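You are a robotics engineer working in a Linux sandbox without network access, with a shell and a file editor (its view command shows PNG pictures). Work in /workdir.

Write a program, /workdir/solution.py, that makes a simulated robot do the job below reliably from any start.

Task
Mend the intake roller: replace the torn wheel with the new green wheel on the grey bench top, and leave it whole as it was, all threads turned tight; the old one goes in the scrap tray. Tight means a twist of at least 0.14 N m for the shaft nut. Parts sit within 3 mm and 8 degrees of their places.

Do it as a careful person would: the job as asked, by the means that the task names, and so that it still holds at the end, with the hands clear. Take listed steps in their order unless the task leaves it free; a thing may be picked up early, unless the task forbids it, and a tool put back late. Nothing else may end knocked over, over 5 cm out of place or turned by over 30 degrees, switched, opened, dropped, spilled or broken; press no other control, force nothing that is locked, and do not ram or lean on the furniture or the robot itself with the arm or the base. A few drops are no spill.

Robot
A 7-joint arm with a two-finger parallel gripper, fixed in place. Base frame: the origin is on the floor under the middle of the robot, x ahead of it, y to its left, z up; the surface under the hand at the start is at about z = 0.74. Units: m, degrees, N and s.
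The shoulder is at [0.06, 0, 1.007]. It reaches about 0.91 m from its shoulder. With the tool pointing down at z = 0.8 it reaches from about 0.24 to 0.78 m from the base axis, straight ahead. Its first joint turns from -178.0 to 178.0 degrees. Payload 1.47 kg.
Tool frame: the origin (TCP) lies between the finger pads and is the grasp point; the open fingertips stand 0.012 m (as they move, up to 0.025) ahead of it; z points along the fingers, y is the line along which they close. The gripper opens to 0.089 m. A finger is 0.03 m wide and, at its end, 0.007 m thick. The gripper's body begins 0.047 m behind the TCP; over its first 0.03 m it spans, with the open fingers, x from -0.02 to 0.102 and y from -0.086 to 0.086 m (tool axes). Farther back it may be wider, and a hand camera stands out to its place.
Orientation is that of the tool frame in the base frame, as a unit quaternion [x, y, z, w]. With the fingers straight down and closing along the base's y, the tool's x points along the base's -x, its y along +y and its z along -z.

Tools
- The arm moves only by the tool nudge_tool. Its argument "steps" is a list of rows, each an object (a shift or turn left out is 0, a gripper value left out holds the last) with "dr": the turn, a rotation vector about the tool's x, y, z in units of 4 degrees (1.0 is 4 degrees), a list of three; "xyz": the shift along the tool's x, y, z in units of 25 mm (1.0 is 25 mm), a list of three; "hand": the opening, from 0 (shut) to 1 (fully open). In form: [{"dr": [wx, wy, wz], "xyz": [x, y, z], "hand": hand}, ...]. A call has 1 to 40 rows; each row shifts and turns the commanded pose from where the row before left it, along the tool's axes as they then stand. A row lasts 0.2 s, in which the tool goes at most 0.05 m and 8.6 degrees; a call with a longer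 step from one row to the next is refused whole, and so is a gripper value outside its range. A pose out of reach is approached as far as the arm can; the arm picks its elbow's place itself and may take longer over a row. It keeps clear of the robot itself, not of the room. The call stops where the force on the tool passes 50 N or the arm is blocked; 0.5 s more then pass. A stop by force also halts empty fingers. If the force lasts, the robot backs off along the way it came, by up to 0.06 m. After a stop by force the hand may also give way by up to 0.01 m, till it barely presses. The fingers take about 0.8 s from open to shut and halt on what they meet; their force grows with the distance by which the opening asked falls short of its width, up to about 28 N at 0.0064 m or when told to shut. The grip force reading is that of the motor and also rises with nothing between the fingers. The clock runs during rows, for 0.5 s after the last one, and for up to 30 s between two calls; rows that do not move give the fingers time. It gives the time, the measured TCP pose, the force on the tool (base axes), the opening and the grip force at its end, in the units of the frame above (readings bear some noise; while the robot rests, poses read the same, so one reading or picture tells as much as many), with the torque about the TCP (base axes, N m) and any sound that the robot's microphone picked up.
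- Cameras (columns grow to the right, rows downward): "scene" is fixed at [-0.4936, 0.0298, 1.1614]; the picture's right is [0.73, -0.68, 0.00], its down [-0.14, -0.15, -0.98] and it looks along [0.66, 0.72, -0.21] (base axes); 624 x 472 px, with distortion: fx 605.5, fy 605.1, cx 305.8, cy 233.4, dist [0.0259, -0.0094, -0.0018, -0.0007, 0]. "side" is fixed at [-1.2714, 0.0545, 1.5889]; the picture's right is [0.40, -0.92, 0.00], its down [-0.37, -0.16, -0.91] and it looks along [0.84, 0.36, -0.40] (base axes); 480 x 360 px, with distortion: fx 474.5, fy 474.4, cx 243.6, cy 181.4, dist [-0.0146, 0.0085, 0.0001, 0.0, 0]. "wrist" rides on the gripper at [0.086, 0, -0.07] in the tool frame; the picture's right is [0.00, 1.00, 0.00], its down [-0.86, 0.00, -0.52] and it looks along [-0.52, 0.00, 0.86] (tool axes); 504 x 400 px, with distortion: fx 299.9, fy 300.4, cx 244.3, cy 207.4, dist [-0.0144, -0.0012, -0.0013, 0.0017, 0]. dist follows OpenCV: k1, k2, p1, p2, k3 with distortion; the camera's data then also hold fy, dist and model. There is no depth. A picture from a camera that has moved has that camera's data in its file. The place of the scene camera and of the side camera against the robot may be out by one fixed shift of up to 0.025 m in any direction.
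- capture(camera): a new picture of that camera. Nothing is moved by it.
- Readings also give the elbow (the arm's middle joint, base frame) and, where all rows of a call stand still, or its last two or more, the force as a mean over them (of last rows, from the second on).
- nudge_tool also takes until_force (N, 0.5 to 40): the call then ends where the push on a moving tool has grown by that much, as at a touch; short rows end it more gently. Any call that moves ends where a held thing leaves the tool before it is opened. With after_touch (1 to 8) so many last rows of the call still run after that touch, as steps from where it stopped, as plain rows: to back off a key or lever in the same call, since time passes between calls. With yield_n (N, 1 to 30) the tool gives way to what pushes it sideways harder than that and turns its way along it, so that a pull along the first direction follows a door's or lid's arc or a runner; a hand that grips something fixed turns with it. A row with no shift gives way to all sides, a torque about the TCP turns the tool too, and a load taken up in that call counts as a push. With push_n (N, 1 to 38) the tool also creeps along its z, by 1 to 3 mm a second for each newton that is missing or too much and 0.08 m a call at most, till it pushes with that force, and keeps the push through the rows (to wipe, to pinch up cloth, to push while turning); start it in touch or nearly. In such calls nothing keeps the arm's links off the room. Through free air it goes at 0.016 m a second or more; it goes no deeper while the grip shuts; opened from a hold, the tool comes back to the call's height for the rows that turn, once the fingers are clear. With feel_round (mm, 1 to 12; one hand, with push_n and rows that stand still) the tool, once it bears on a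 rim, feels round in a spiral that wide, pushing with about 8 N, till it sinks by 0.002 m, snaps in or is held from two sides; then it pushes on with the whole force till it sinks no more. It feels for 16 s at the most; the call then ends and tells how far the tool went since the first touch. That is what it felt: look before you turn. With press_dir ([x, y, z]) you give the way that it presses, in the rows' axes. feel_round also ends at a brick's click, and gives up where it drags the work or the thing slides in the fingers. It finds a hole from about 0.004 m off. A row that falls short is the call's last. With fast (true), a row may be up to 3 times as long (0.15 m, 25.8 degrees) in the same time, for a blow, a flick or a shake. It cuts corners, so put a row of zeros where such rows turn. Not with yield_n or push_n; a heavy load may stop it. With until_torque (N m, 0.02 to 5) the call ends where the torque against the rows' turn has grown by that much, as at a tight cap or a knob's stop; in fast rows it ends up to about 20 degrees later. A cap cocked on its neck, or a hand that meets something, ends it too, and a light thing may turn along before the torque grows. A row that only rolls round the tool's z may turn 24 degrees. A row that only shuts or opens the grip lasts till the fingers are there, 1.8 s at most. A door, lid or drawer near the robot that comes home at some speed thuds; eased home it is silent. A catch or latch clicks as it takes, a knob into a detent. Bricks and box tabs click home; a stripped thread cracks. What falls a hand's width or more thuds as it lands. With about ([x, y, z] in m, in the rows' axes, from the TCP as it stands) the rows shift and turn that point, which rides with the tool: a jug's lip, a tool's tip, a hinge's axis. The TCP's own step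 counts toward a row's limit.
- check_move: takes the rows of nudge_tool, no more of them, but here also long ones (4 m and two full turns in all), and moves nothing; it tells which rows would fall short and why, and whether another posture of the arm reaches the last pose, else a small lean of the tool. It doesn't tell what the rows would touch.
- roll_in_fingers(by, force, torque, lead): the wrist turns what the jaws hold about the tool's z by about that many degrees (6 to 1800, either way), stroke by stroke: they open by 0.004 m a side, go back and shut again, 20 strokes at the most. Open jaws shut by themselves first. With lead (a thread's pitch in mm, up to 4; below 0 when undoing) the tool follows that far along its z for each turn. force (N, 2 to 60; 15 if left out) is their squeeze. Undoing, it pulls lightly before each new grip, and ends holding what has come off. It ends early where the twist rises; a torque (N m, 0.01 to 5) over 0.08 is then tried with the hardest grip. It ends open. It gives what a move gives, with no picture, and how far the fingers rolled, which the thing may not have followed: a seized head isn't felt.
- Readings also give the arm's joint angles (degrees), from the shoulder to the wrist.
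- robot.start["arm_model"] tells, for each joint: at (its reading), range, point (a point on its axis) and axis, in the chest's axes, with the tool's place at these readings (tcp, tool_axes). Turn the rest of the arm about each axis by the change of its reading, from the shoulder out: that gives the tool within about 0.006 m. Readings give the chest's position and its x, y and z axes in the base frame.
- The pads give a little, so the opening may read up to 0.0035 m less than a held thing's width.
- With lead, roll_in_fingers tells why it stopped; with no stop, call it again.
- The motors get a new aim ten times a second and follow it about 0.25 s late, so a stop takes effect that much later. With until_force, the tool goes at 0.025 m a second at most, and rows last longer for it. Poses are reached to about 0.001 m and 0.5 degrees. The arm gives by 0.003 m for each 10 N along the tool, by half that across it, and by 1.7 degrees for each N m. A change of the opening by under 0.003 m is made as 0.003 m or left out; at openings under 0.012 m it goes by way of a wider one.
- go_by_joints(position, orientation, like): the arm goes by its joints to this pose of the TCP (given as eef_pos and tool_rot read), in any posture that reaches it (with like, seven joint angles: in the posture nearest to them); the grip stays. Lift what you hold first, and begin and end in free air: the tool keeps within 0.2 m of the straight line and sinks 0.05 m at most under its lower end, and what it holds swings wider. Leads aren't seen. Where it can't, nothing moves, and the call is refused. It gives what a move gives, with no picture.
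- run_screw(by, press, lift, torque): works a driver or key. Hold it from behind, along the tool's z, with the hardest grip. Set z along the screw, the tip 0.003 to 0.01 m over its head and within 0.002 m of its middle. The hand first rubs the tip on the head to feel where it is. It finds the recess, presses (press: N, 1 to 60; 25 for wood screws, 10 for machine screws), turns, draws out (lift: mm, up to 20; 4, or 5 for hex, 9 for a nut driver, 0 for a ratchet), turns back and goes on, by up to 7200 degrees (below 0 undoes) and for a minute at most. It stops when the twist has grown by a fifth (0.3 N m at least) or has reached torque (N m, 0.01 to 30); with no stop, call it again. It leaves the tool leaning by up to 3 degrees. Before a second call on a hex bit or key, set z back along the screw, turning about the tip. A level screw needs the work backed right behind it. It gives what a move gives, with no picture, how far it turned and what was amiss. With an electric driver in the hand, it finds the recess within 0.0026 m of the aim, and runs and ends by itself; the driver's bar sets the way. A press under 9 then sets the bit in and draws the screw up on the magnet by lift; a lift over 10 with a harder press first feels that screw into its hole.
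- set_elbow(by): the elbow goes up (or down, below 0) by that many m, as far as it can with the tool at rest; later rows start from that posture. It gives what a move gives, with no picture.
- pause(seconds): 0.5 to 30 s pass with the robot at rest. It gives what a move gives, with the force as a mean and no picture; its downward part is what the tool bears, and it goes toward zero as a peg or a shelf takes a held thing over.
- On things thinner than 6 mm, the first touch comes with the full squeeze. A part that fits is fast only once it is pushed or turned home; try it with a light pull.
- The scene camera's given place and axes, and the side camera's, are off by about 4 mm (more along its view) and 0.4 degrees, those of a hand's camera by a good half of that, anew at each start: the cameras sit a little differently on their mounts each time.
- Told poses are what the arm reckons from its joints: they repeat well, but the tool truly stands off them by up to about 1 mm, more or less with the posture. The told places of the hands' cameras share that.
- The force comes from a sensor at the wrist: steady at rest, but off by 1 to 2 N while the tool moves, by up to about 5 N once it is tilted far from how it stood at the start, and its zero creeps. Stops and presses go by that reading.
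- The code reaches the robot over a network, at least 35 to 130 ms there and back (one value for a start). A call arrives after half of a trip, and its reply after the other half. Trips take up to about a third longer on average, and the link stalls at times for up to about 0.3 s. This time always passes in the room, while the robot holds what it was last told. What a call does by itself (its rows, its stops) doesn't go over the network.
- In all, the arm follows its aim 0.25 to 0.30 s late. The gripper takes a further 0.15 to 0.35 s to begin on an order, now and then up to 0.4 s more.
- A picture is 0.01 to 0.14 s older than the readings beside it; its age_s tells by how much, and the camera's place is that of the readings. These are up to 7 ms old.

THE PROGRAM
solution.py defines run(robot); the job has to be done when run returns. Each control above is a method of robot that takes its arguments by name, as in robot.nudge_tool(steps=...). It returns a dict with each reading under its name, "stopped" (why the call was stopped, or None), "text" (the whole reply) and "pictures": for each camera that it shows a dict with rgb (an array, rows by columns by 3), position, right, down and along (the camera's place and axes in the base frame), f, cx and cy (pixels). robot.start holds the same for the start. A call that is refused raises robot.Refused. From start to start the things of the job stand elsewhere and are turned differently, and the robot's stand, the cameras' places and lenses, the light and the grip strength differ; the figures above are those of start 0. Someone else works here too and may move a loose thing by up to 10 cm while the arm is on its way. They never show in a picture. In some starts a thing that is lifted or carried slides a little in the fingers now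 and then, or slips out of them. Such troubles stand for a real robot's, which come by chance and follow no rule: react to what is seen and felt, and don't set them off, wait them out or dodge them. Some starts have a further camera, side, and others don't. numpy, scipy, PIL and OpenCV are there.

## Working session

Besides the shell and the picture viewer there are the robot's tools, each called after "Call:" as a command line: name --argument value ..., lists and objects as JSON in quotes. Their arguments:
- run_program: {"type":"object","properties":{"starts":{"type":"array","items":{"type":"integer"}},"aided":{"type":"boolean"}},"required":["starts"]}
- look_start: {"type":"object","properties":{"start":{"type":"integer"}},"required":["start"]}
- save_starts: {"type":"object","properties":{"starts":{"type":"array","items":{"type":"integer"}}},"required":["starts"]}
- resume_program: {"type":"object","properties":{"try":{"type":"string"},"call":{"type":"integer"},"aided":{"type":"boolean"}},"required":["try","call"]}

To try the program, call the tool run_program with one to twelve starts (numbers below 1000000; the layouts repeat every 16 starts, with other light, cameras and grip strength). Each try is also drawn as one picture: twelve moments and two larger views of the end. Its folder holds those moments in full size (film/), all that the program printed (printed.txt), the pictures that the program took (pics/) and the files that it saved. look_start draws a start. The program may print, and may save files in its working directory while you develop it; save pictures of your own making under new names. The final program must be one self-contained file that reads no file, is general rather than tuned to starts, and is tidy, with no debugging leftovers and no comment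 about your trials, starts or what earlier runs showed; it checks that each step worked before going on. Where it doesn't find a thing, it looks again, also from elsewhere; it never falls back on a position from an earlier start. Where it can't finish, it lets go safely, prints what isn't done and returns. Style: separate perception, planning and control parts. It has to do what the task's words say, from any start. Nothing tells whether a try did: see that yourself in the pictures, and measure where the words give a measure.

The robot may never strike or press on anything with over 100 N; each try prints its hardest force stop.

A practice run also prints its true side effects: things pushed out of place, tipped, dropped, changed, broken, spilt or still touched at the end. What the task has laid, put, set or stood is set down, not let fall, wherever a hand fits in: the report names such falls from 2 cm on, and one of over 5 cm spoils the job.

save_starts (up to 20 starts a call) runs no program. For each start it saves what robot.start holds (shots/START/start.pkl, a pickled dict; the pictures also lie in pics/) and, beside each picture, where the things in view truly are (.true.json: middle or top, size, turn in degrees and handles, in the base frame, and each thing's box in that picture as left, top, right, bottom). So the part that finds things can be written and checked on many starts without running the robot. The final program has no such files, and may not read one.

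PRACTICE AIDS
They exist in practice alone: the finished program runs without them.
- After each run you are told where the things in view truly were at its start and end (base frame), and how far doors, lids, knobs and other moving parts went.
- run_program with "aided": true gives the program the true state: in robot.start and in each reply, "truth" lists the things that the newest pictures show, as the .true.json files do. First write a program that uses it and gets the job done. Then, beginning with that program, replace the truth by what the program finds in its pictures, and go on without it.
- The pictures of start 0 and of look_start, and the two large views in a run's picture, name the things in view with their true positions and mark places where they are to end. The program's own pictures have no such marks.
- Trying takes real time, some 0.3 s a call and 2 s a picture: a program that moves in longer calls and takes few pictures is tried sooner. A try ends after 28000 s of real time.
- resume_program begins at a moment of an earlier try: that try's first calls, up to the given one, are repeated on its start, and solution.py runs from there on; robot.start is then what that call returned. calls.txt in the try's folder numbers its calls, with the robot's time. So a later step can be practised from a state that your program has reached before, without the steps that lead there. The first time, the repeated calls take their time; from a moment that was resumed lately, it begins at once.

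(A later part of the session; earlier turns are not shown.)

```bash
cd /workdir && ls && wc -l src/* && cat dev/mk.sh && cat src/a_geometry.py src/b_view.py
```

```text
dev
pics
runs
shots
solution.py
src
start0
  302 src/a_geometry.py
  241 src/b_view.py
  284 src/c_find.py
  161 src/d_plan.py
  167 src/e_arm.py
  153 src/f_scout.py
  351 src/g_job.py
 1659 total
cd /workdir; cat src/*.py > solution.py; [ "$1" = clean ] || cat dev/wrap.py >> solution.py; [ -n "$2" ] && cat $2 >> solution.py; (cd /tmp && python -c "exec(open('/workdir/solution.py').read())") && wc -l solution.py
"""Mend the intake roller: swap its torn wheel for the new one and rebuild it.

The nut and the parts above the torn wheel are taken off and set down on free
bench, the torn wheel is laid in the scrap tray, and the stack is built up again
with the new wheel before the nut is turned tight.

Layout of this file: geometry and models, perception, planning, control, the job.
Units are m, degrees, N and s; places are in the base frame unless said otherwise.
"""
import itertools
from dataclasses import dataclass
from functools import partial

import cv2
import numpy as np
from scipy import ndimage
from scipy.optimize import least_squares
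from scipy.spatial.transform import Rotation

# ======================================================================
# Geometry and models
# ======================================================================

X, Y, UP = np.eye(3)
LEVEL = np.array([1.0, 1.0, 0.0])
SHOULDER = np.array([0.06, 0.0, 1.007])
NOMINAL_BENCH = 0.74


def turn(degrees):
    """Rotation matrix of a rotation vector given in degrees."""
    return Rotation.from_rotvec(np.radians(degrees)).as_matrix()


def turn_of(matrix):
    return np.degrees(Rotation.from_matrix(matrix).as_rotvec())


def swing(source, target):
    """The shortest rotation that takes one unit vector to another."""
    axis = np.cross(source, target)
    size = np.linalg.norm(axis)
    if size < 1e-9:
        return np.eye(3)
    return turn(axis / size * np.degrees(np.arctan2(size, source @ target)))


def angle_between(first, second):
    return np.degrees(np.arctan2(np.linalg.norm(np.cross(first, second)), first @ second))


def wrap(angle, period=360.0):
    return (angle + period / 2) % period - period / 2


def heading(azimuth):
    return np.array([np.cos(np.radians(azimuth)), np.sin(np.radians(azimuth)), 0.0])


def azimuth_of(vector):
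    return np.degrees(np.arctan2(vector[1], vector[0]))


def bearing(point):
    """Azimuth of a point as seen from the shoulder."""
    return azimuth_of(point - SHOULDER)


def span(first, second):
    """Level distance between two points."""
    return np.linalg.norm((np.asarray(first) - second)[..., :2], axis=-1)


def at_height(point, z):
    return np.array([point[0], point[1], z])


@dataclass(frozen=True, eq=False)
class Pose:
    """A frame: its origin p and its axes as the columns of R."""
    p: np.ndarray
    R: np.ndarray

    @staticmethod
    def upright(point, yaw=0.0):
        return Pose(np.array(point, float), turn(UP * yaw))

    def __matmul__(self, other):
        return Pose(self.p + self.R @ other.p, self.R @ other.R)

    def inverse(self):
        return Pose(-self.R.T @ self.p, self.R.T)

    def outward(self, points):
        return points @ self.R.T + self.p

    def inward(self, points):
        return (points - self.p) @ self.R

    def shifted(self, shift):
        return Pose(self.p + shift, self.R)

    def at_height(self, z):
        return Pose(at_height(self.p, z), self.R)

    def turned(self, rotation, about):
        return Pose(about + rotation @ (self.p - about), rotation @ self.R)

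    @property
    def axis(self):
        return self.R[:, 2]

    @property
    def yaw(self):
        return azimuth_of(self.R[:, 0])


def circle(radius, count):
    """Points and outward normals round a circle."""
    angles = (np.arange(count) + 0.5) * 2 * np.pi / count
    normals = np.column_stack([np.cos(angles), np.sin(angles)])
    return radius * normals, normals


def segment(start, end, count):
    """Points along a line, short of its ends, with normals to its right."""
    start, end = np.asarray(start), np.asarray(end)
    along = (end - start) / np.linalg.norm(end - start)
    shares = (np.arange(count) + 1.0) / (count + 1)
    return start + shares[:, None] * (end - start), np.tile([along[1], -along[0]], (count, 1))


def polygon(corners, count):
    return join([segment(a, b, count) for a, b in zip(corners, np.roll(corners, -1, axis=0))])


def join(outlines):
    return tuple(np.concatenate(column) for column in zip(*outlines))


def hollow(outline):
    return outline[0], -outline[1]


class Prism:
    """A flat outline drawn out along z, with its origin in the middle of its foot.

    The outlines' normals point away from the material, and `solid` tells where
    the material is. The edge points are those of both ends and, on a round prism,
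    those of the mantle, which show as its silhouette.
    """
    MANTLE_LINES = 48

    def __init__(self, colour, radius, height, solid, outlines, bottom=0.0, bevel=0.0007, is_round=True):
        self.colour, self.radius, self.height, self.solid, self.is_round = colour, radius, height, solid, is_round
        self.slab = (bottom + 1.5 * bevel, height - 1.5 * bevel)
        self.middle = UP * height / 2
        rings = [(join(outlines), z, False) for z in (height - bevel, bottom + bevel)]
        if is_round:
            rings += [(circle(radius, self.MANTLE_LINES), z, True) for z in np.linspace(bottom, height, 11)[1:-1]]
        self.points = np.concatenate([np.insert(ring[0], 2, z, axis=1) for ring, z, _ in rings])
        self.normals = np.concatenate([np.insert(ring[1], 2, 0, axis=1) for ring, _, _ in rings])
        self.mantle = np.concatenate([np.full(len(ring[0]), flag) for ring, _, flag in rings])
        self.tangents = np.where(self.mantle[:, None], UP, np.cross(UP, self.normals))

    @property
    def width(self):
        return 2 * self.radius

    def hides(self, points, eye):
        """Which points (own frame) have material between them and the eye."""
        rays = eye - points
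        rays /= np.linalg.norm(rays, axis=1, keepdims=True)
        rise = np.where(np.abs(rays[:, 2]) < 1e-6, 1e-6, rays[:, 2])
        ends = np.sort((np.array(self.slab) - points[:, 2:]) / rise[:, None], axis=1)
        nearest = np.sum((self.middle - points) * rays, axis=1)
        size = np.hypot(self.radius, self.height / 2)
        first = np.maximum(ends[:, 0], np.maximum(nearest - size, 0.0))
        last = np.minimum(ends[:, 1], nearest + size)
        steps = first[:, None] + (last - first)[:, None] * np.linspace(0, 1, 14) ** 1.5
        track = points[:, None, :2] + steps[..., None] * rays[:, None, :2]
        return (last > first) & self.solid(track).any(axis=1)


HEX_BORE = 0.0067       # half the bore's width across its flats; a flat faces each part's x
HEX_FACES = np.array([heading(60 * k)[:2] for k in range(6)])
HEX_OUTLINE = hollow(polygon([heading(60 * k + 30)[:2] * HEX_BORE / np.cos(np.pi / 6)
                              for k in range(6)], 5))


def outside_hex(xy):
    return (xy @ HEX_FACES.T).max(axis=-1) > HEX_BORE


def hex_ring(colour, radius, height):
    return Prism(colour, radius, height,
                 lambda xy: (np.linalg.norm(xy, axis=-1) < radius) & outside_hex(xy),
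                 [circle(radius, 48), HEX_OUTLINE])


def spoked_wheel(colour):
    tyre, rim, hub, half_spoke = 0.0254, 0.0217, 0.0105, 0.0011
    spokes = [(heading(60 * k + 2.7)[:2] * hub, heading(60 * k + 21.9)[:2] * rim) for k in range(6)]
    sides = [segment(root, tip, 1)[1][0] for root, tip in spokes]

    def solid(xy):
        radius = np.linalg.norm(xy, axis=-1)
        filled = (radius > rim) | (radius < hub)
        for (root, tip), side in zip(spokes, sides):
            filled |= (np.abs((xy - root) @ side) < half_spoke) & (xy @ (tip - root) > 0)
        return filled & (radius < tyre) & outside_hex(xy)

    flanks = []
    for (root, tip), side in zip(spokes, sides):
        shift = side * half_spoke
        flanks += [segment(root + shift, tip + shift, 4), segment(tip - shift, root - shift, 4)]
    return Prism(colour, tyre, 0.022, solid,
                 [circle(tyre, 66), hollow(circle(rim, 54)), circle(hub, 24), HEX_OUTLINE, *flanks])


class Tube(Prism):
    def __init__(self, colour, radius, bore, height, bottom=0.0):
        super().__init__(colour, radius, height,
                         lambda xy: np.abs(np.linalg.norm(xy, axis=-1) - (radius + bore) / 2) < (radius - bore) / 2,
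                         [circle(radius, 48), hollow(circle(bore, 24))], bottom, bevel=0.0005)


class KnurledNut(Tube):
    """A disc on a narrower neck."""

    def __init__(self):
        super().__init__("gold", 0.0137, 0.0045, 0.015, bottom=0.005)
        self.neck = Tube("gold", 0.0078, 0.0045, 0.0055)
        for name in ("points", "normals", "mantle", "tangents"):
            setattr(self, name, np.concatenate([getattr(self, name), getattr(self.neck, name)]))

    def hides(self, points, eye):
        return super().hides(points, eye) | self.neck.hides(points, eye)


def block(colour, half_x, half_y, height, wall=np.inf):
    def solid(xy):
        depth = ([half_x, half_y] - np.abs(xy)).min(axis=-1)
        return (depth > 0) & (depth < wall)

    corners = np.array([[1, -1], [1, 1], [-1, 1], [-1, -1]]) * [half_x, half_y]
    return Prism(colour, np.hypot(half_x, half_y), height, solid, [polygon(corners, 24)], is_round=False)


WHEEL = spoked_wheel("green")
TORN_WHEEL = spoked_wheel("dark")
SPACER = hex_ring("dull", 0.0105, 0.020)
COLLAR = hex_ring("blue", 0.014, 0.012)
PULLEY = hex_ring("dark", 0.020, 0.016)
NUT = KnurledNut()
PLATE = block("red", 0.0602, 0.042, 0.006)
BOSS = block("red", 0.024, 0.020, 0.030)
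TRAY = block("gold", 0.065, 0.065, 0.040, wall=0.004)
TRAY_FLOOR = 0.004
FLOORS = {PLATE: PLATE.height, TRAY: TRAY_FLOOR}    # what a part can lie on besides the bench
TWO_FACED = (WHEEL, TORN_WHEEL, NUT)                # these look different upside down

NAMES = ("pulley", "bottom wheel", "lower spacer", "middle wheel", "upper spacer", "top wheel", "collar", "nut")
STACK = (PULLEY, WHEEL, SPACER, WHEEL, SPACER, WHEEL, COLLAR, NUT)
SEATS = (0.030, 0.046, 0.068, 0.088, 0.110, 0.1295, 0.1512, 0.1651)   # their feet above the bench
HEX_TOP = 0.161         # where the shaft's hexagon gives way to the threaded stud
STUD_TOP = 0.174
SHAFT_RADIUS = 0.0074
SHAFT = Prism("dull", SHAFT_RADIUS, HEX_TOP, lambda xy: ~outside_hex(xy * 1.05), [circle(SHAFT_RADIUS, 12)])
STUD = Prism("dull", 0.004, STUD_TOP, lambda xy: np.linalg.norm(xy, axis=-1) < 0.004, [circle(0.004, 12)])
THREAD_PITCH = 0.00125

FULL_OPENING = 0.089
HALF_FINGER = 0.015


def finger_reach(opening):
    """How far the fingertips stand ahead of the TCP: they swing on links."""
    link, splay = 0.055, 0.0355
    now = splay - (FULL_OPENING - opening) / 2
    return 0.012 + np.sqrt(link ** 2 - now ** 2) - np.sqrt(link ** 2 - splay ** 2)


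def finger_boxes(opening):
    """The fingers and their links as boxes (low and high corner) in the tool frame."""
    tip, pad, knuckle = finger_reach(opening), opening / 2, 0.054 + 0.37 * opening
    left = np.array([[[-0.016, pad, tip - 0.042], [0.016, pad + 0.0075, tip]],
                     [[-0.009, pad, tip - 0.042], [0.009, pad + 0.016, tip - 0.006]],
                     [[-0.015, pad, tip - 0.060], [0.015, pad + 0.028, tip - 0.034]],
                     [[-0.015, 0.020, -0.100], [0.015, knuckle, tip - 0.048]]])
    right = left.copy()
    right[:, :, 1] = -left[:, ::-1, 1]
    return np.concatenate([left, right])


HAND_BOXES = np.array([[[-0.025, -0.050, -0.080], [0.025, 0.050, -0.046]],     # palm
                       [[-0.033, -0.053, -0.125], [0.033, 0.053, -0.080]],     # body
                       [[-0.040, -0.050, -0.290], [0.040, 0.050, -0.125]],     # flange and wrist
                       [[-0.058, -0.018, -0.125], [-0.030, 0.018, -0.085]],    # box on the back
                       [[0.073, -0.015, -0.105], [0.108, 0.015, -0.066]],      # camera
                       [[0.030, -0.008, -0.135], [0.085, 0.008, -0.090]]])     # its bracket


# ======================================================================
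# Perception
# ======================================================================

SURE = 0.3      # the least support of a fit that is believed


class Picture:
    """The pixels of one picture, its lens, and what is read from them."""

    def __init__(self, data):
        self.rgb = np.asarray(data["rgb"], np.float32)
        self.matrix = np.array([[data["f"], 0, data["cx"]], [0, data.get("fy", data["f"]), data["cy"]], [0, 0, 1]])
        self.distortion = np.array(data.get("dist", np.zeros(5)), float)
        self.smooth = cv2.GaussianBlur(self.rgb, (0, 0), 0.8)
        self.tones = np.sqrt(self.smooth + 12.0)
        plain = self.smooth[(np.ptp(self.smooth, axis=2) < 0.35 * self.smooth.max(axis=2))
                            & (self.smooth.max(axis=2) > 60)]
        self.balanced = self.smooth / (np.median(plain, axis=0) if len(plain) > 500 else 128.0)
        self.colours = self._name_colours()
        self._flow = self._edge_flow()
        self._blurred_flow = {}

    def _name_colours(self):
        """Masks of the job's colours; the grey of the bench counts as 1."""
        r, g, b = np.moveaxis(self.balanced + 0.03, 2, 0)
        masks = {"green": (g > 1.35 * r) & (g > 1.5 * b),
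                 "red": (r > 1.9 * g) & (r > 1.9 * b) & (g < 1.6 * b),
                 "gold": (r > 2.4 * b) & (g > 1.7 * b) & (g > 0.48 * r) & (g < r),
                 "blue": (b > 1.7 * r) & (b > 1.2 * g)}
        dim = self.balanced.max(axis=2) < 0.7
        masks["dull"] = ~(masks["green"] | masks["blue"] | masks["red"] | (masks["gold"] & ~dim))
        masks["dark"] = masks["dull"] & dim
        masks["pale"] = masks["dull"] & (self.balanced.min(axis=2) > 0.85)
        return {name: mask.astype(np.float32) for name, mask in masks.items()}

    def _edge_flow(self):
        """Edge directions as doubled angles, of length 1 on clear edges and 0 on plain ground."""
        gx = cv2.Sobel(self.tones, cv2.CV_32F, 1, 0, scale=1 / 8)
        gy = cv2.Sobel(self.tones, cv2.CV_32F, 0, 1, scale=1 / 8)
        xx, yy, xy = (gx * gx).mean(axis=2), (gy * gy).mean(axis=2), (gx * gy).mean(axis=2)
        crest = cv2.dilate(xx + yy, np.ones((3, 3), np.uint8))
        return np.dstack([xx - yy, 2 * xy]) / (crest + 0.12 ** 2)[..., None]

    def pixels(self, local):
        """Where points given in the camera's frame appear."""
        depth = np.maximum(local[..., 2], 1e-3)
        x, y = np.clip(local[..., 0] / depth, -2, 2), np.clip(local[..., 1] / depth, -2, 2)
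        k1, k2, p1, p2, k3 = self.distortion
        r = x * x + y * y
        gain = 1 + r * (k1 + r * (k2 + r * k3))
        u = x * gain + 2 * p1 * x * y + p2 * (r + 2 * x * x)
        v = y * gain + p1 * (r + 2 * y * y) + 2 * p2 * x * y
        return np.stack([u, v], axis=-1) * np.diag(self.matrix)[:2] + self.matrix[:2, 2]

    def rays(self, pixels):
        flat = cv2.undistortPoints(np.asarray(pixels, float).reshape(-1, 1, 2), self.matrix, self.distortion)
        return np.column_stack([flat[:, 0], np.ones(len(flat))])

    def contains(self, pixels, margin=3):
        limits = np.array(self.rgb.shape[1::-1]) - 1 - margin
        return ((pixels >= margin) & (pixels <= limits)).all(axis=-1)

    @staticmethod
    def sample(layer, pixels):
        """Values of a picture layer at an array of pixels; 0 outside it."""
        where = [pixels[..., 1], pixels[..., 0]]
        if layer.ndim == 2:
            return ndimage.map_coordinates(layer, where, order=1)
        return np.stack([ndimage.map_coordinates(layer[..., k], where, order=1)
                         for k in range(layer.shape[2])], axis=-1)

    def agreement(self, pixels, normals, blur):
        """From -1 to 1: how well edges near these pixels run across the given normals."""
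        if blur not in self._blurred_flow:
            self._blurred_flow[blur] = cv2.GaussianBlur(self._flow, (0, 0), blur)
        flow = self.sample(self._blurred_flow[blur], pixels)
        nx, ny = normals[..., 0], normals[..., 1]
        return flow[..., 0] * (nx * nx - ny * ny) + flow[..., 1] * 2 * nx * ny

    def nearest_edges(self, pixels, normals, reach, by_colour):
        """Offsets along the normals to the nearest clear edge, and weights for them.

        With by_colour a change of brightness alone, as at a shadow, is no edge.
        """
        step = 0.5
        offsets = np.arange(-reach - 1.0, reach + 1.01, step)
        profile = self.sample(self.smooth, pixels[:, None] + offsets[:, None] * normals[:, None])
        if by_colour:
            profile = profile - profile.min(axis=2, keepdims=True)
        slope = np.sqrt(((profile[:, 2:] - profile[:, :-2]) ** 2).mean(axis=2))
        before, middle, after, offsets = slope[:, :-2], slope[:, 1:-1], slope[:, 2:], offsets[2:-2]
        merit = middle * ((middle >= before) & (middle >= after)) * np.exp(-(offsets / reach) ** 2)
        best = np.arange(len(pixels)), merit.argmax(axis=1)
        bend = np.minimum(before[best] - 2 * middle[best] + after[best], -1e-6)
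        fraction = np.clip((before[best] - after[best]) / (2 * bend), -0.5, 0.5)
        return offsets[best[1]] + step * fraction, merit[best] ** 2 / (merit[best] ** 2 + 8.0 ** 2)


@dataclass(frozen=True, eq=False)
class View:
    """A picture with the camera's pose and, for the wrist camera, the hand's state."""
    picture: Picture
    camera: Pose
    tool: Pose = None
    opening: float = FULL_OPENING

    def remounted(self, mount):
        return View(self.picture, self.tool @ mount, self.tool, self.opening)

    def project(self, points):
        return self.picture.pixels(self.camera.inward(points))

    def on_level(self, pixels, z):
        """The points at height z that these pixels look at."""
        rays = self.picture.rays(pixels) @ self.camera.R.T
        return self.camera.p + rays * (z - self.camera.p[2]) / np.minimum(rays[:, 2:], -1e-3)

    def shows(self, points, bodies=(), margin=0.0005):
        """Which points lie in the picture and not behind a finger or one of the bodies."""
        shown = self.picture.contains(self.project(points))
        for body in bodies:
            shown &= ~body.shape.hides(body.pose.inward(points), body.pose.inward(self.camera.p))
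        if self.tool is not None:
            eye = self.tool.inward(self.camera.p)
            rays = self.tool.inward(points) - eye
            rays[np.abs(rays) < 1e-9] = 1e-9
            for low, high in finger_boxes(self.opening):
                a, b = (low - margin - eye) / rays, (high + margin - eye) / rays
                enter, leave = np.minimum(a, b).max(axis=-1), np.maximum(a, b).min(axis=-1)
                shown &= ~((enter < leave) & (enter < 1) & (leave > 0))
        return shown

    def share(self, colour, points):
        """The share of the points (last but one axis) that appear in this colour."""
        return self.picture.sample(self.picture.colours[colour], self.project(points)).mean(axis=-1)

    def project_edges(self, points, tangents):
        pixels = self.project(points)
        along = self.project(points + 1e-4 * tangents) - pixels
        along /= np.linalg.norm(along, axis=-1, keepdims=True) + 1e-12
        return pixels, along[..., ::-1] * [1, -1]


def told_camera(data):
    axes = np.column_stack([data["right"], data["down"], data["along"]])
    return Pose(np.array(data["position"], float), Rotation.from_matrix(axes).as_matrix())


@dataclass(frozen=True, eq=False)
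class Body:
    shape: Prism
    pose: Pose

    @property
    def middle(self):
        return self.pose.outward(self.shape.middle)

    @property
    def is_flat(self):
        """Whether it rests on an end, and not on its side."""
        return abs(self.pose.axis[2]) > 0.7

    @property
    def foot(self):
        """The point below the middle that is level with the lowest edge."""
        axis = self.pose.axis
        return self.middle - UP * (self.shape.height / 2 * abs(axis[2]) + self.shape.radius * np.hypot(*axis[:2]))

    def flipped(self):
        return self.moved(rotation=self.pose.R[:, 0] * 180)

    def moved(self, shift=(0, 0, 0), rotation=(0, 0, 0)):
        """Turned about its own middle, then shifted."""
        return Body(self.shape, self.pose.turned(turn(rotation), self.middle).shifted(np.asarray(shift)))

    def visible_edges(self, view, others=()):
        """A mask of the shape's edge points that the view can show; of a block, only its silhouette."""
        shape = self.shape
        sight = self.pose.inward(view.camera.p) - shape.points
        across, facing = np.linalg.norm(sight[:, :2], axis=1), np.sum(sight * shape.normals, axis=1)
        if shape.is_round:
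            grazing = np.abs(facing) < across * np.sin(np.pi / shape.MANTLE_LINES)
            mask, hiding = ~shape.mantle | (grazing & (across > 0.7 * np.abs(sight[:, 2]))), {self, *others}
        else:
            mask, hiding = (facing > 0) == (shape.points[:, 2] < shape.height / 2), set(others) - {self}
        mask[mask] = view.shows(self.pose.outward((shape.points + 1e-4 * shape.normals)[mask]), hiding)
        return mask

    def edges(self, mask):
        return self.pose.outward(self.shape.points[mask]), self.shape.tangents[mask] @ self.pose.R.T

    def skin(self, mask):
        """Points just inside these edges."""
        return self.pose.outward((self.shape.points - 0.0012 * self.shape.normals)[mask])


def support(view, body, others=()):
    """From about 0 to 1: how much of the body's outline the picture bears out, in the right colour."""
    mask = body.visible_edges(view, others)
    if mask.sum() < 12:
        return 0.0
    agreement = view.picture.agreement(*view.project_edges(*body.edges(mask)), 0.5).sum() / max(mask.sum(), 40)
    return float(agreement * colour_weight(view, body.shape, body.skin(mask)))


def colour_weight(view, shape, points):
    """1 where at least half of the points show the shape's colour, and less below that."""
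    return np.minimum(view.share(shape.colour, points) / 0.5, 1.0)


def fit_edges(scene, spreads, reaches=(3.0, 2.0, 1.5), others=()):
    """Fit model outlines to picture edges.

    scene(x) lists (view, bodies) for the parameters x, which are expected to lie
    within `spreads` of zero. Edges are sought within each reach (pixels) in turn.
    The other bodies only hide edges.
    """
    spreads = np.asarray(spreads, float)
    x = np.zeros(len(spreads))
    for reach in reaches:
        targets = []
        for view, bodies in scene(x * spreads):
            for body in bodies:
                mask = body.visible_edges(view, [*bodies, *others])
                pixels, normals = view.project_edges(*body.edges(mask))
                offsets, weights = view.picture.nearest_edges(pixels, normals, reach, not body.shape.is_round)
                targets.append((body.shape.points[mask], pixels + offsets[:, None] * normals, normals, weights))

        def misfit(trial, targets=targets, scale=reach / 3):
            placed = [(view, body) for view, bodies in scene(trial * spreads) for body in bodies]
            terms = [trial]
            for (view, body), (points, found, normals, weights) in zip(placed, targets):
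                gaps = np.sum((view.project(body.pose.outward(points)) - found) * normals, axis=1)
                terms.append(np.sign(gaps) * scale * np.sqrt(weights * np.log1p((gaps / scale) ** 2)))
            return np.concatenate(terms)

        x = least_squares(misfit, x, max_nfev=12, ftol=1e-4).x
    return x * spreads
```

```bash
cd /workdir && cat src/c_find.py
```

```text
def grid(half, step, first=X, second=Y):
    """Offsets on a square grid along two axes."""
    ticks = np.arange(-round(half / step), round(half / step) + 1) * step
    return (ticks[:, None, None] * first + ticks[None, :, None] * second).reshape(-1, 3)


def ring(radius, z, count=16):
    return np.insert(circle(radius, count)[0], 2, z, axis=1)


def blobs(mask, least_area):
    """The connected patches of a mask, each as (mask, area, centre)."""
    count, labels, stats, centres = cv2.connectedComponentsWithStats(mask.astype(np.uint8))
    return [(labels == k, stats[k, cv2.CC_STAT_AREA], centres[k])
            for k in range(1, count) if stats[k, cv2.CC_STAT_AREA] >= least_area]


def grown(mask, pixels):
    """A mask widened by so many pixels, or narrowed if below zero."""
    kernel = cv2.getStructuringElement(cv2.MORPH_ELLIPSE, (2 * abs(pixels) + 1,) * 2)
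    return (cv2.dilate if pixels > 0 else cv2.erode)(mask.astype(np.uint8), kernel) > 0


def silhouette(view, clouds):
    """A mask of the convex outlines of some clouds of points."""
    mask = np.zeros(view.picture.rgb.shape[:2], np.uint8)
    for points in clouds:
        cv2.fillConvexPoly(mask, cv2.convexHull(np.round(view.project(points)).astype(np.int32)), 1)
    return mask > 0


def covered(view, bodies):
    """A mask of the pixels that show the fingers or one of the bodies."""
    fingers = [view.tool.outward(np.array(list(itertools.product(*box.T)))) for box in finger_boxes(view.opening)]
    outlines = [body.pose.outward(body.shape.points) for body in bodies]
    return grown(silhouette(view, fingers), 7) | grown(silhouette(view, outlines), 3)


def stack_body(base, index, shape=None):
    return Body(shape or STACK[index], base.shifted(UP * SEATS[index]))


def roller_bodies(base, shapes=STACK):
    """The roller's plate and the given parts on its shaft."""
    return [Body(PLATE, base)] + [stack_body(base, index, shape) for index, shape in enumerate(shapes)]


def spot_roller(view, bench):
    """Rough pose of the whole roller by its colours (red plate, green wheels, gold nut), or None."""
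    plate = np.insert(PLATE.points[:96:4, :2], 2, PLATE.height, axis=1)
    nut = ring(0.009, SEATS[-1] + NUT.height - 0.002)
    wheels = np.concatenate([ring(0.0235, seat + 0.018) for seat, shape in zip(SEATS, STACK) if shape is WHEEL])
    best_score, best = 0.12, None
    for _, _, centre in blobs(grown(view.picture.colours["red"], 2), 120):
        middle = at_height(view.on_level(centre, bench + 0.01)[0], bench)
        if span(middle, SHOULDER) > 0.95:
            continue
        places = (middle + grid(0.07, 0.004))[:, None]
        stack = view.share("gold", places + nut) * np.sqrt(view.share("green", places + wheels))
        for yaw in range(0, 180, 6):
            edge = plate @ turn(UP * yaw).T
            score = stack * (view.share("red", places + edge * [0.87, 0.87, 1])
                             - 0.5 * view.share("red", places + edge * [1.15, 1.15, 1]))
            if score.max() > best_score:
                best_score, best = score.max(), Pose.upright(places[score.argmax(), 0], yaw)
    return best


def fit_roller_and_mount(views, base, mount, reaches):
    """Refine the whole roller's pose together with the camera's place on the hand."""
    def unpack(x):
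        return Pose.upright(base.p + x[:3], base.yaw + x[3]), Pose(mount.p + x[4:7], turn(x[7:]) @ mount.R)

    def scene(x):
        trial_base, trial_mount = unpack(x)
        bodies = roller_bodies(trial_base)
        return [(view.remounted(trial_mount), [bodies[0], *bodies[-3:]]) for view in views]

    return unpack(fit_edges(scene, [0.01] * 3 + [4] + [0.004] * 3 + [0.3] * 3, reaches))


def greenness(views, base, index):
    """The share of a stacked wheel's tyre that looks green."""
    tyre = base.outward(ring(WHEEL.radius + 0.0003, SEATS[index] + WHEEL.height / 2, 36))
    seen = [view.picture.sample(view.picture.colours["green"],
                                view.project(tyre[view.shows(tyre, roller_bodies(base))])) for view in views]
    return np.concatenate(seen).mean()


def match(view, guesses, shifts, refine, others=(), tries=3):
    """The best fitting of some guessed bodies, each tried at all shifts, and its support."""
    ranked = []
    for body in guesses:
        shown = np.flatnonzero(body.visible_edges(view, others))
        if len(shown) < 12:
            continue
        shown = shown[::1 + len(shown) // 170]
        points, tangents = body.edges(shown)
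        normals = view.project_edges(points, tangents)[1]
        scores = (view.picture.agreement(view.project(points + shifts[:, None]), normals, 1.0).mean(axis=1)
                  * colour_weight(view, body.shape, body.skin(shown[::3]) + shifts[:, None]))
        ranked.append((scores.max(), body.moved(shifts[scores.argmax()])))
    ranked.sort(key=lambda entry: -entry[0])
    fitted = [refine(body) for _, body in ranked[:tries]]
    return max(((body, support(view, body, others)) for body in fitted), key=lambda entry: entry[1],
               default=(None, 0.0))


def likelier(expected, other):
    """Of two fits with their support the expected one, unless the other is clearly better."""
    return other if other[1] > 1.12 * expected[1] else expected


def turned_ways(body):
    """A resting body, turned on the spot to each yaw that looks different."""
    if body.shape is NUT or not body.is_flat:
        return [body]
    if body.pose.axis[2] < 0 and body.shape not in TWO_FACED:
        body = body.flipped()
    return [body.moved(rotation=UP * yaw) for yaw in range(0, 60 if body.shape.is_round else 90, 5)]


def resting_ways(shape, place):
    """The shape on a place: upright and, if it is a part, upside down or on its side."""
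    upright = Body(shape, Pose.upright(place))
    ways = turned_ways(upright)
    if shape in TWO_FACED:
        ways += turned_ways(upright.flipped())
    if shape.is_round:
        lying = upright.moved(UP * (shape.radius - shape.height / 2), Y * 90)
        ways += [lying.moved(rotation=UP * yaw) for yaw in range(0, 360 if shape is NUT else 180, 10)]
    return ways


def locate_resting(view, guesses, doubt, others=()):
    """Fit a thing at rest, which is within `doubt` of one of the guesses, and give its support."""
    def refine(body):
        def placed(x):
            return body.moved(x[:3], UP * x[3])
        reaches = (2.5, 1.5) if body.shape.is_round else (16, 8, 3, 1.5)
        return placed(fit_edges(lambda x: [(view, [placed(x)])], [0.004, 0.004, 0.0003, 5], reaches, others))

    pixel = np.linalg.norm(guesses[0].middle - view.camera.p) / view.picture.matrix[0, 0]
    return match(view, guesses, grid(doubt, 1.5 * pixel), refine, others)


def locate_on_shaft(view, shape, base, seat, others):
    """Fit a part that is somewhere on the shaft from its seat up, and give its support."""
    def refine(body):
        def placed(x):
            return body.moved(x[:3], x[3:])
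        return placed(fit_edges(lambda x: [(view, [placed(x)])], [0.0005, 0.0005, 0.003, 2, 2, 5], (2.5, 1.5), others))

    guesses = [way for height in np.arange(seat, STUD_TOP + 0.002, 0.003)
               for way in turned_ways(Body(shape, base.shifted(UP * height)))[:1 if height < HEX_TOP - 0.006 else None]]
    return match(view, guesses, grid(0.001, 0.001), refine, others)


def locate_held(view, expected):
    """Fit a part between the pads, where it can only slide and turn in their plane; give its support."""
    across, closing, along = view.tool.R.T

    def refine(body):
        def placed(x):
            return body.moved(view.tool.R @ x[:3], closing * x[3] + body.pose.axis * x[4])
        return placed(fit_edges(lambda x: [(view, [placed(x)])], [0.002, 0.0003, 0.002, 3, 5], (4, 2.5, 1.5)))

    def fit(body, pitches, doubt, step):
        guesses = [body.moved(rotation=body.pose.axis * yaw).moved(rotation=closing * pitch)
                   for yaw in ([0] if body.shape is NUT else range(-30, 30, 6)) for pitch in pitches]
        return match(view, guesses, grid(doubt, step, across, along), refine, tries=2)

    best = likelier(fit(expected, [0], 0.004, 0.0006), fit(expected, range(-42, 43, 7), 0.014, 0.001))
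    if expected.shape in TWO_FACED:
        best = likelier(best, fit(expected.flipped(), [0], 0.006, 0.0006))
    return best


def is_over(point, block):
    return bool((np.abs(block.pose.inward(point)) < block.shape.points.max(axis=0))[:2].all())


def lies_in(body, tray):
    return is_over(body.middle, tray) and body.foot[2] < tray.pose.p[2] + TRAY.height / 2


def plain_ground(view):
    """A mask of the grey, edgeless pixels."""
    soft = cv2.GaussianBlur(view.picture.balanced, (0, 0), 1.0)
    shade = np.log(soft + 0.25)
    slope = np.hypot(cv2.Sobel(shade, cv2.CV_32F, 1, 0), cv2.Sobel(shade, cv2.CV_32F, 0, 1)) / 8
    marked = (np.ptp(shade, axis=2) > 0.2) | (soft.mean(axis=2) < 0.2) | (np.linalg.norm(slope, axis=2) > 0.045)
    _, labels, stats, _ = cv2.connectedComponentsWithStats(marked.astype(np.uint8))
    specks = stats[labels, cv2.CC_STAT_AREA] < 25
    return grown(grown(~marked | specks, -3), 3)


def find_loose(view, shape, bench_map, known):
    """All things of this shape that lie about in a view from above, other than the known bodies."""
    colours = {name: mask > 0 for name, mask in view.picture.colours.items()}
    bench, bench_mask = bench_map.centre[2], bench_map.mask(view)
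    floors = [body for body in known if body.shape in FLOORS and body.shape.colour != shape.colour]
    hidden = covered(view, [body for body in known if body not in floors])
    if shape is SPACER:
        mask = grown(grown(grown(colours["pale"] & ~grown(bench_mask, 2) & ~hidden, 3), -6), 3)
    elif shape is TORN_WHEEL:
        mask = grown(grown(grown(colours["dark"] & ~colours["gold"] & ~bench_mask & ~hidden, 2), -7), 5)
    else:
        mask = grown(grown(colours[shape.colour] & ~hidden, 3), -3)
    ground = bench_mask | covered(view, known) | colours["gold"]
    found = []
    for patch, area, centre in blobs(mask, 30):
        place = at_height(view.on_level(centre, bench + 0.7 * shape.height)[0], bench)
        place += UP * sum(FLOORS[body.shape] for body in floors if is_over(place, body))
        pixel = view.camera.inward(place)[2] / view.picture.matrix[0, 0]
        size = area * pixel ** 2 / (np.pi * shape.radius ** 2)
        if not 0.22 < size < (4.0 if shape is SPACER else 2.5) or bench_map.is_fixture(place):
            continue
        if ground[grown(patch, 11) & ~grown(patch, 7)].mean() < 0.35:
            continue
        body, score = locate_resting(view, resting_ways(shape, place), max(0.012, 0.5 * shape.radius), known)
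        if score > SURE:
            found.append((body, score))
    return found


class BenchMap:
    """Where round the roller the bench has been seen to be bare."""
    CELL, HALF = 0.005, 0.6

    def __init__(self, centre):
        self.centre = centre
        self.places = centre + grid(self.HALF, self.CELL)
        self.size = (round(np.sqrt(len(self.places))),) * 2
        self.bare = np.zeros(len(self.places), bool)
        self.taken = np.zeros(len(self.places), bool)
        self.fixtures = np.zeros(len(self.places), bool)

    def mask(self, view):
        """The pixels of a view that show bare bench: plain ground that joins bench already known."""
        seeds = self.places[self.bare | ((span(self.places, self.centre) < 0.11) & ~self.taken)]
        pixels = np.round(view.project(seeds[view.shows(seeds)])).astype(int)
        mask = np.zeros(view.picture.rgb.shape[:2], bool)
        cell = (self.CELL * view.picture.matrix[0, 0] / (view.camera.p[2] - self.centre[2])) ** 2
        patches = [(patch[pixels[:, 1], pixels[:, 0]].sum(), patch, area)
                   for patch, area, _ in blobs(plain_ground(view), 200)]
        most = max((hits for hits, _, _ in patches), default=0)
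        for hits, patch, area in patches:
            if hits > 20 and (hits == most or hits * cell > 0.5 * area):
                mask |= patch
        return mask

    def update(self, view, bodies):
        """Enter what a view shows; bench hidden by the known bodies stays as it was."""
        pixels = view.project(self.places)
        hidden = view.picture.sample(grown(covered(view, bodies), 6).astype(np.float32), pixels) > 0
        bare = view.picture.sample(self.mask(view).astype(np.float32), pixels) > 0.5
        seen = view.picture.contains(pixels, 6) & (bare | ~hidden)
        self.bare[seen], self.taken[seen] = bare[seen], ~bare[seen]
        self.fixtures &= ~self.bare

    def _apart_from(self, bodies):
        return np.all([span(self.places, body.middle) > body.shape.radius + 0.02 for body in bodies], axis=0)

    def note_fixtures(self, bodies):
        """Take all that is not bare now, other than these bodies, as no part of the job."""
        self.fixtures = self.taken & self._apart_from(bodies)

    def is_fixture(self, place):
        return self.fixtures[span(self.places, place) < 0.012].all()

    def clutter(self, bodies):
        """Points on whatever takes up the bench besides these bodies; it is taken to rise steeply from its rim."""
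        other = self._apart_from(bodies) & ~self.bare
        taken = grown(grown((self.taken & other).reshape(self.size), -2), 2).ravel()
        depth = ndimage.distance_transform_edt(other.reshape(self.size)).ravel() * self.CELL
        beyond_front_edge = span(self.places, SHOULDER) > 0.38
        return (self.places + UP * (0.02 + 2 * depth[:, None]))[taken & beyond_front_edge & (depth < 0.12)]

    def room(self):
        """For each place, the radius of bare bench round it."""
        return ndimage.distance_transform_edt(self.bare.reshape(self.size)).ravel() * self.CELL
```

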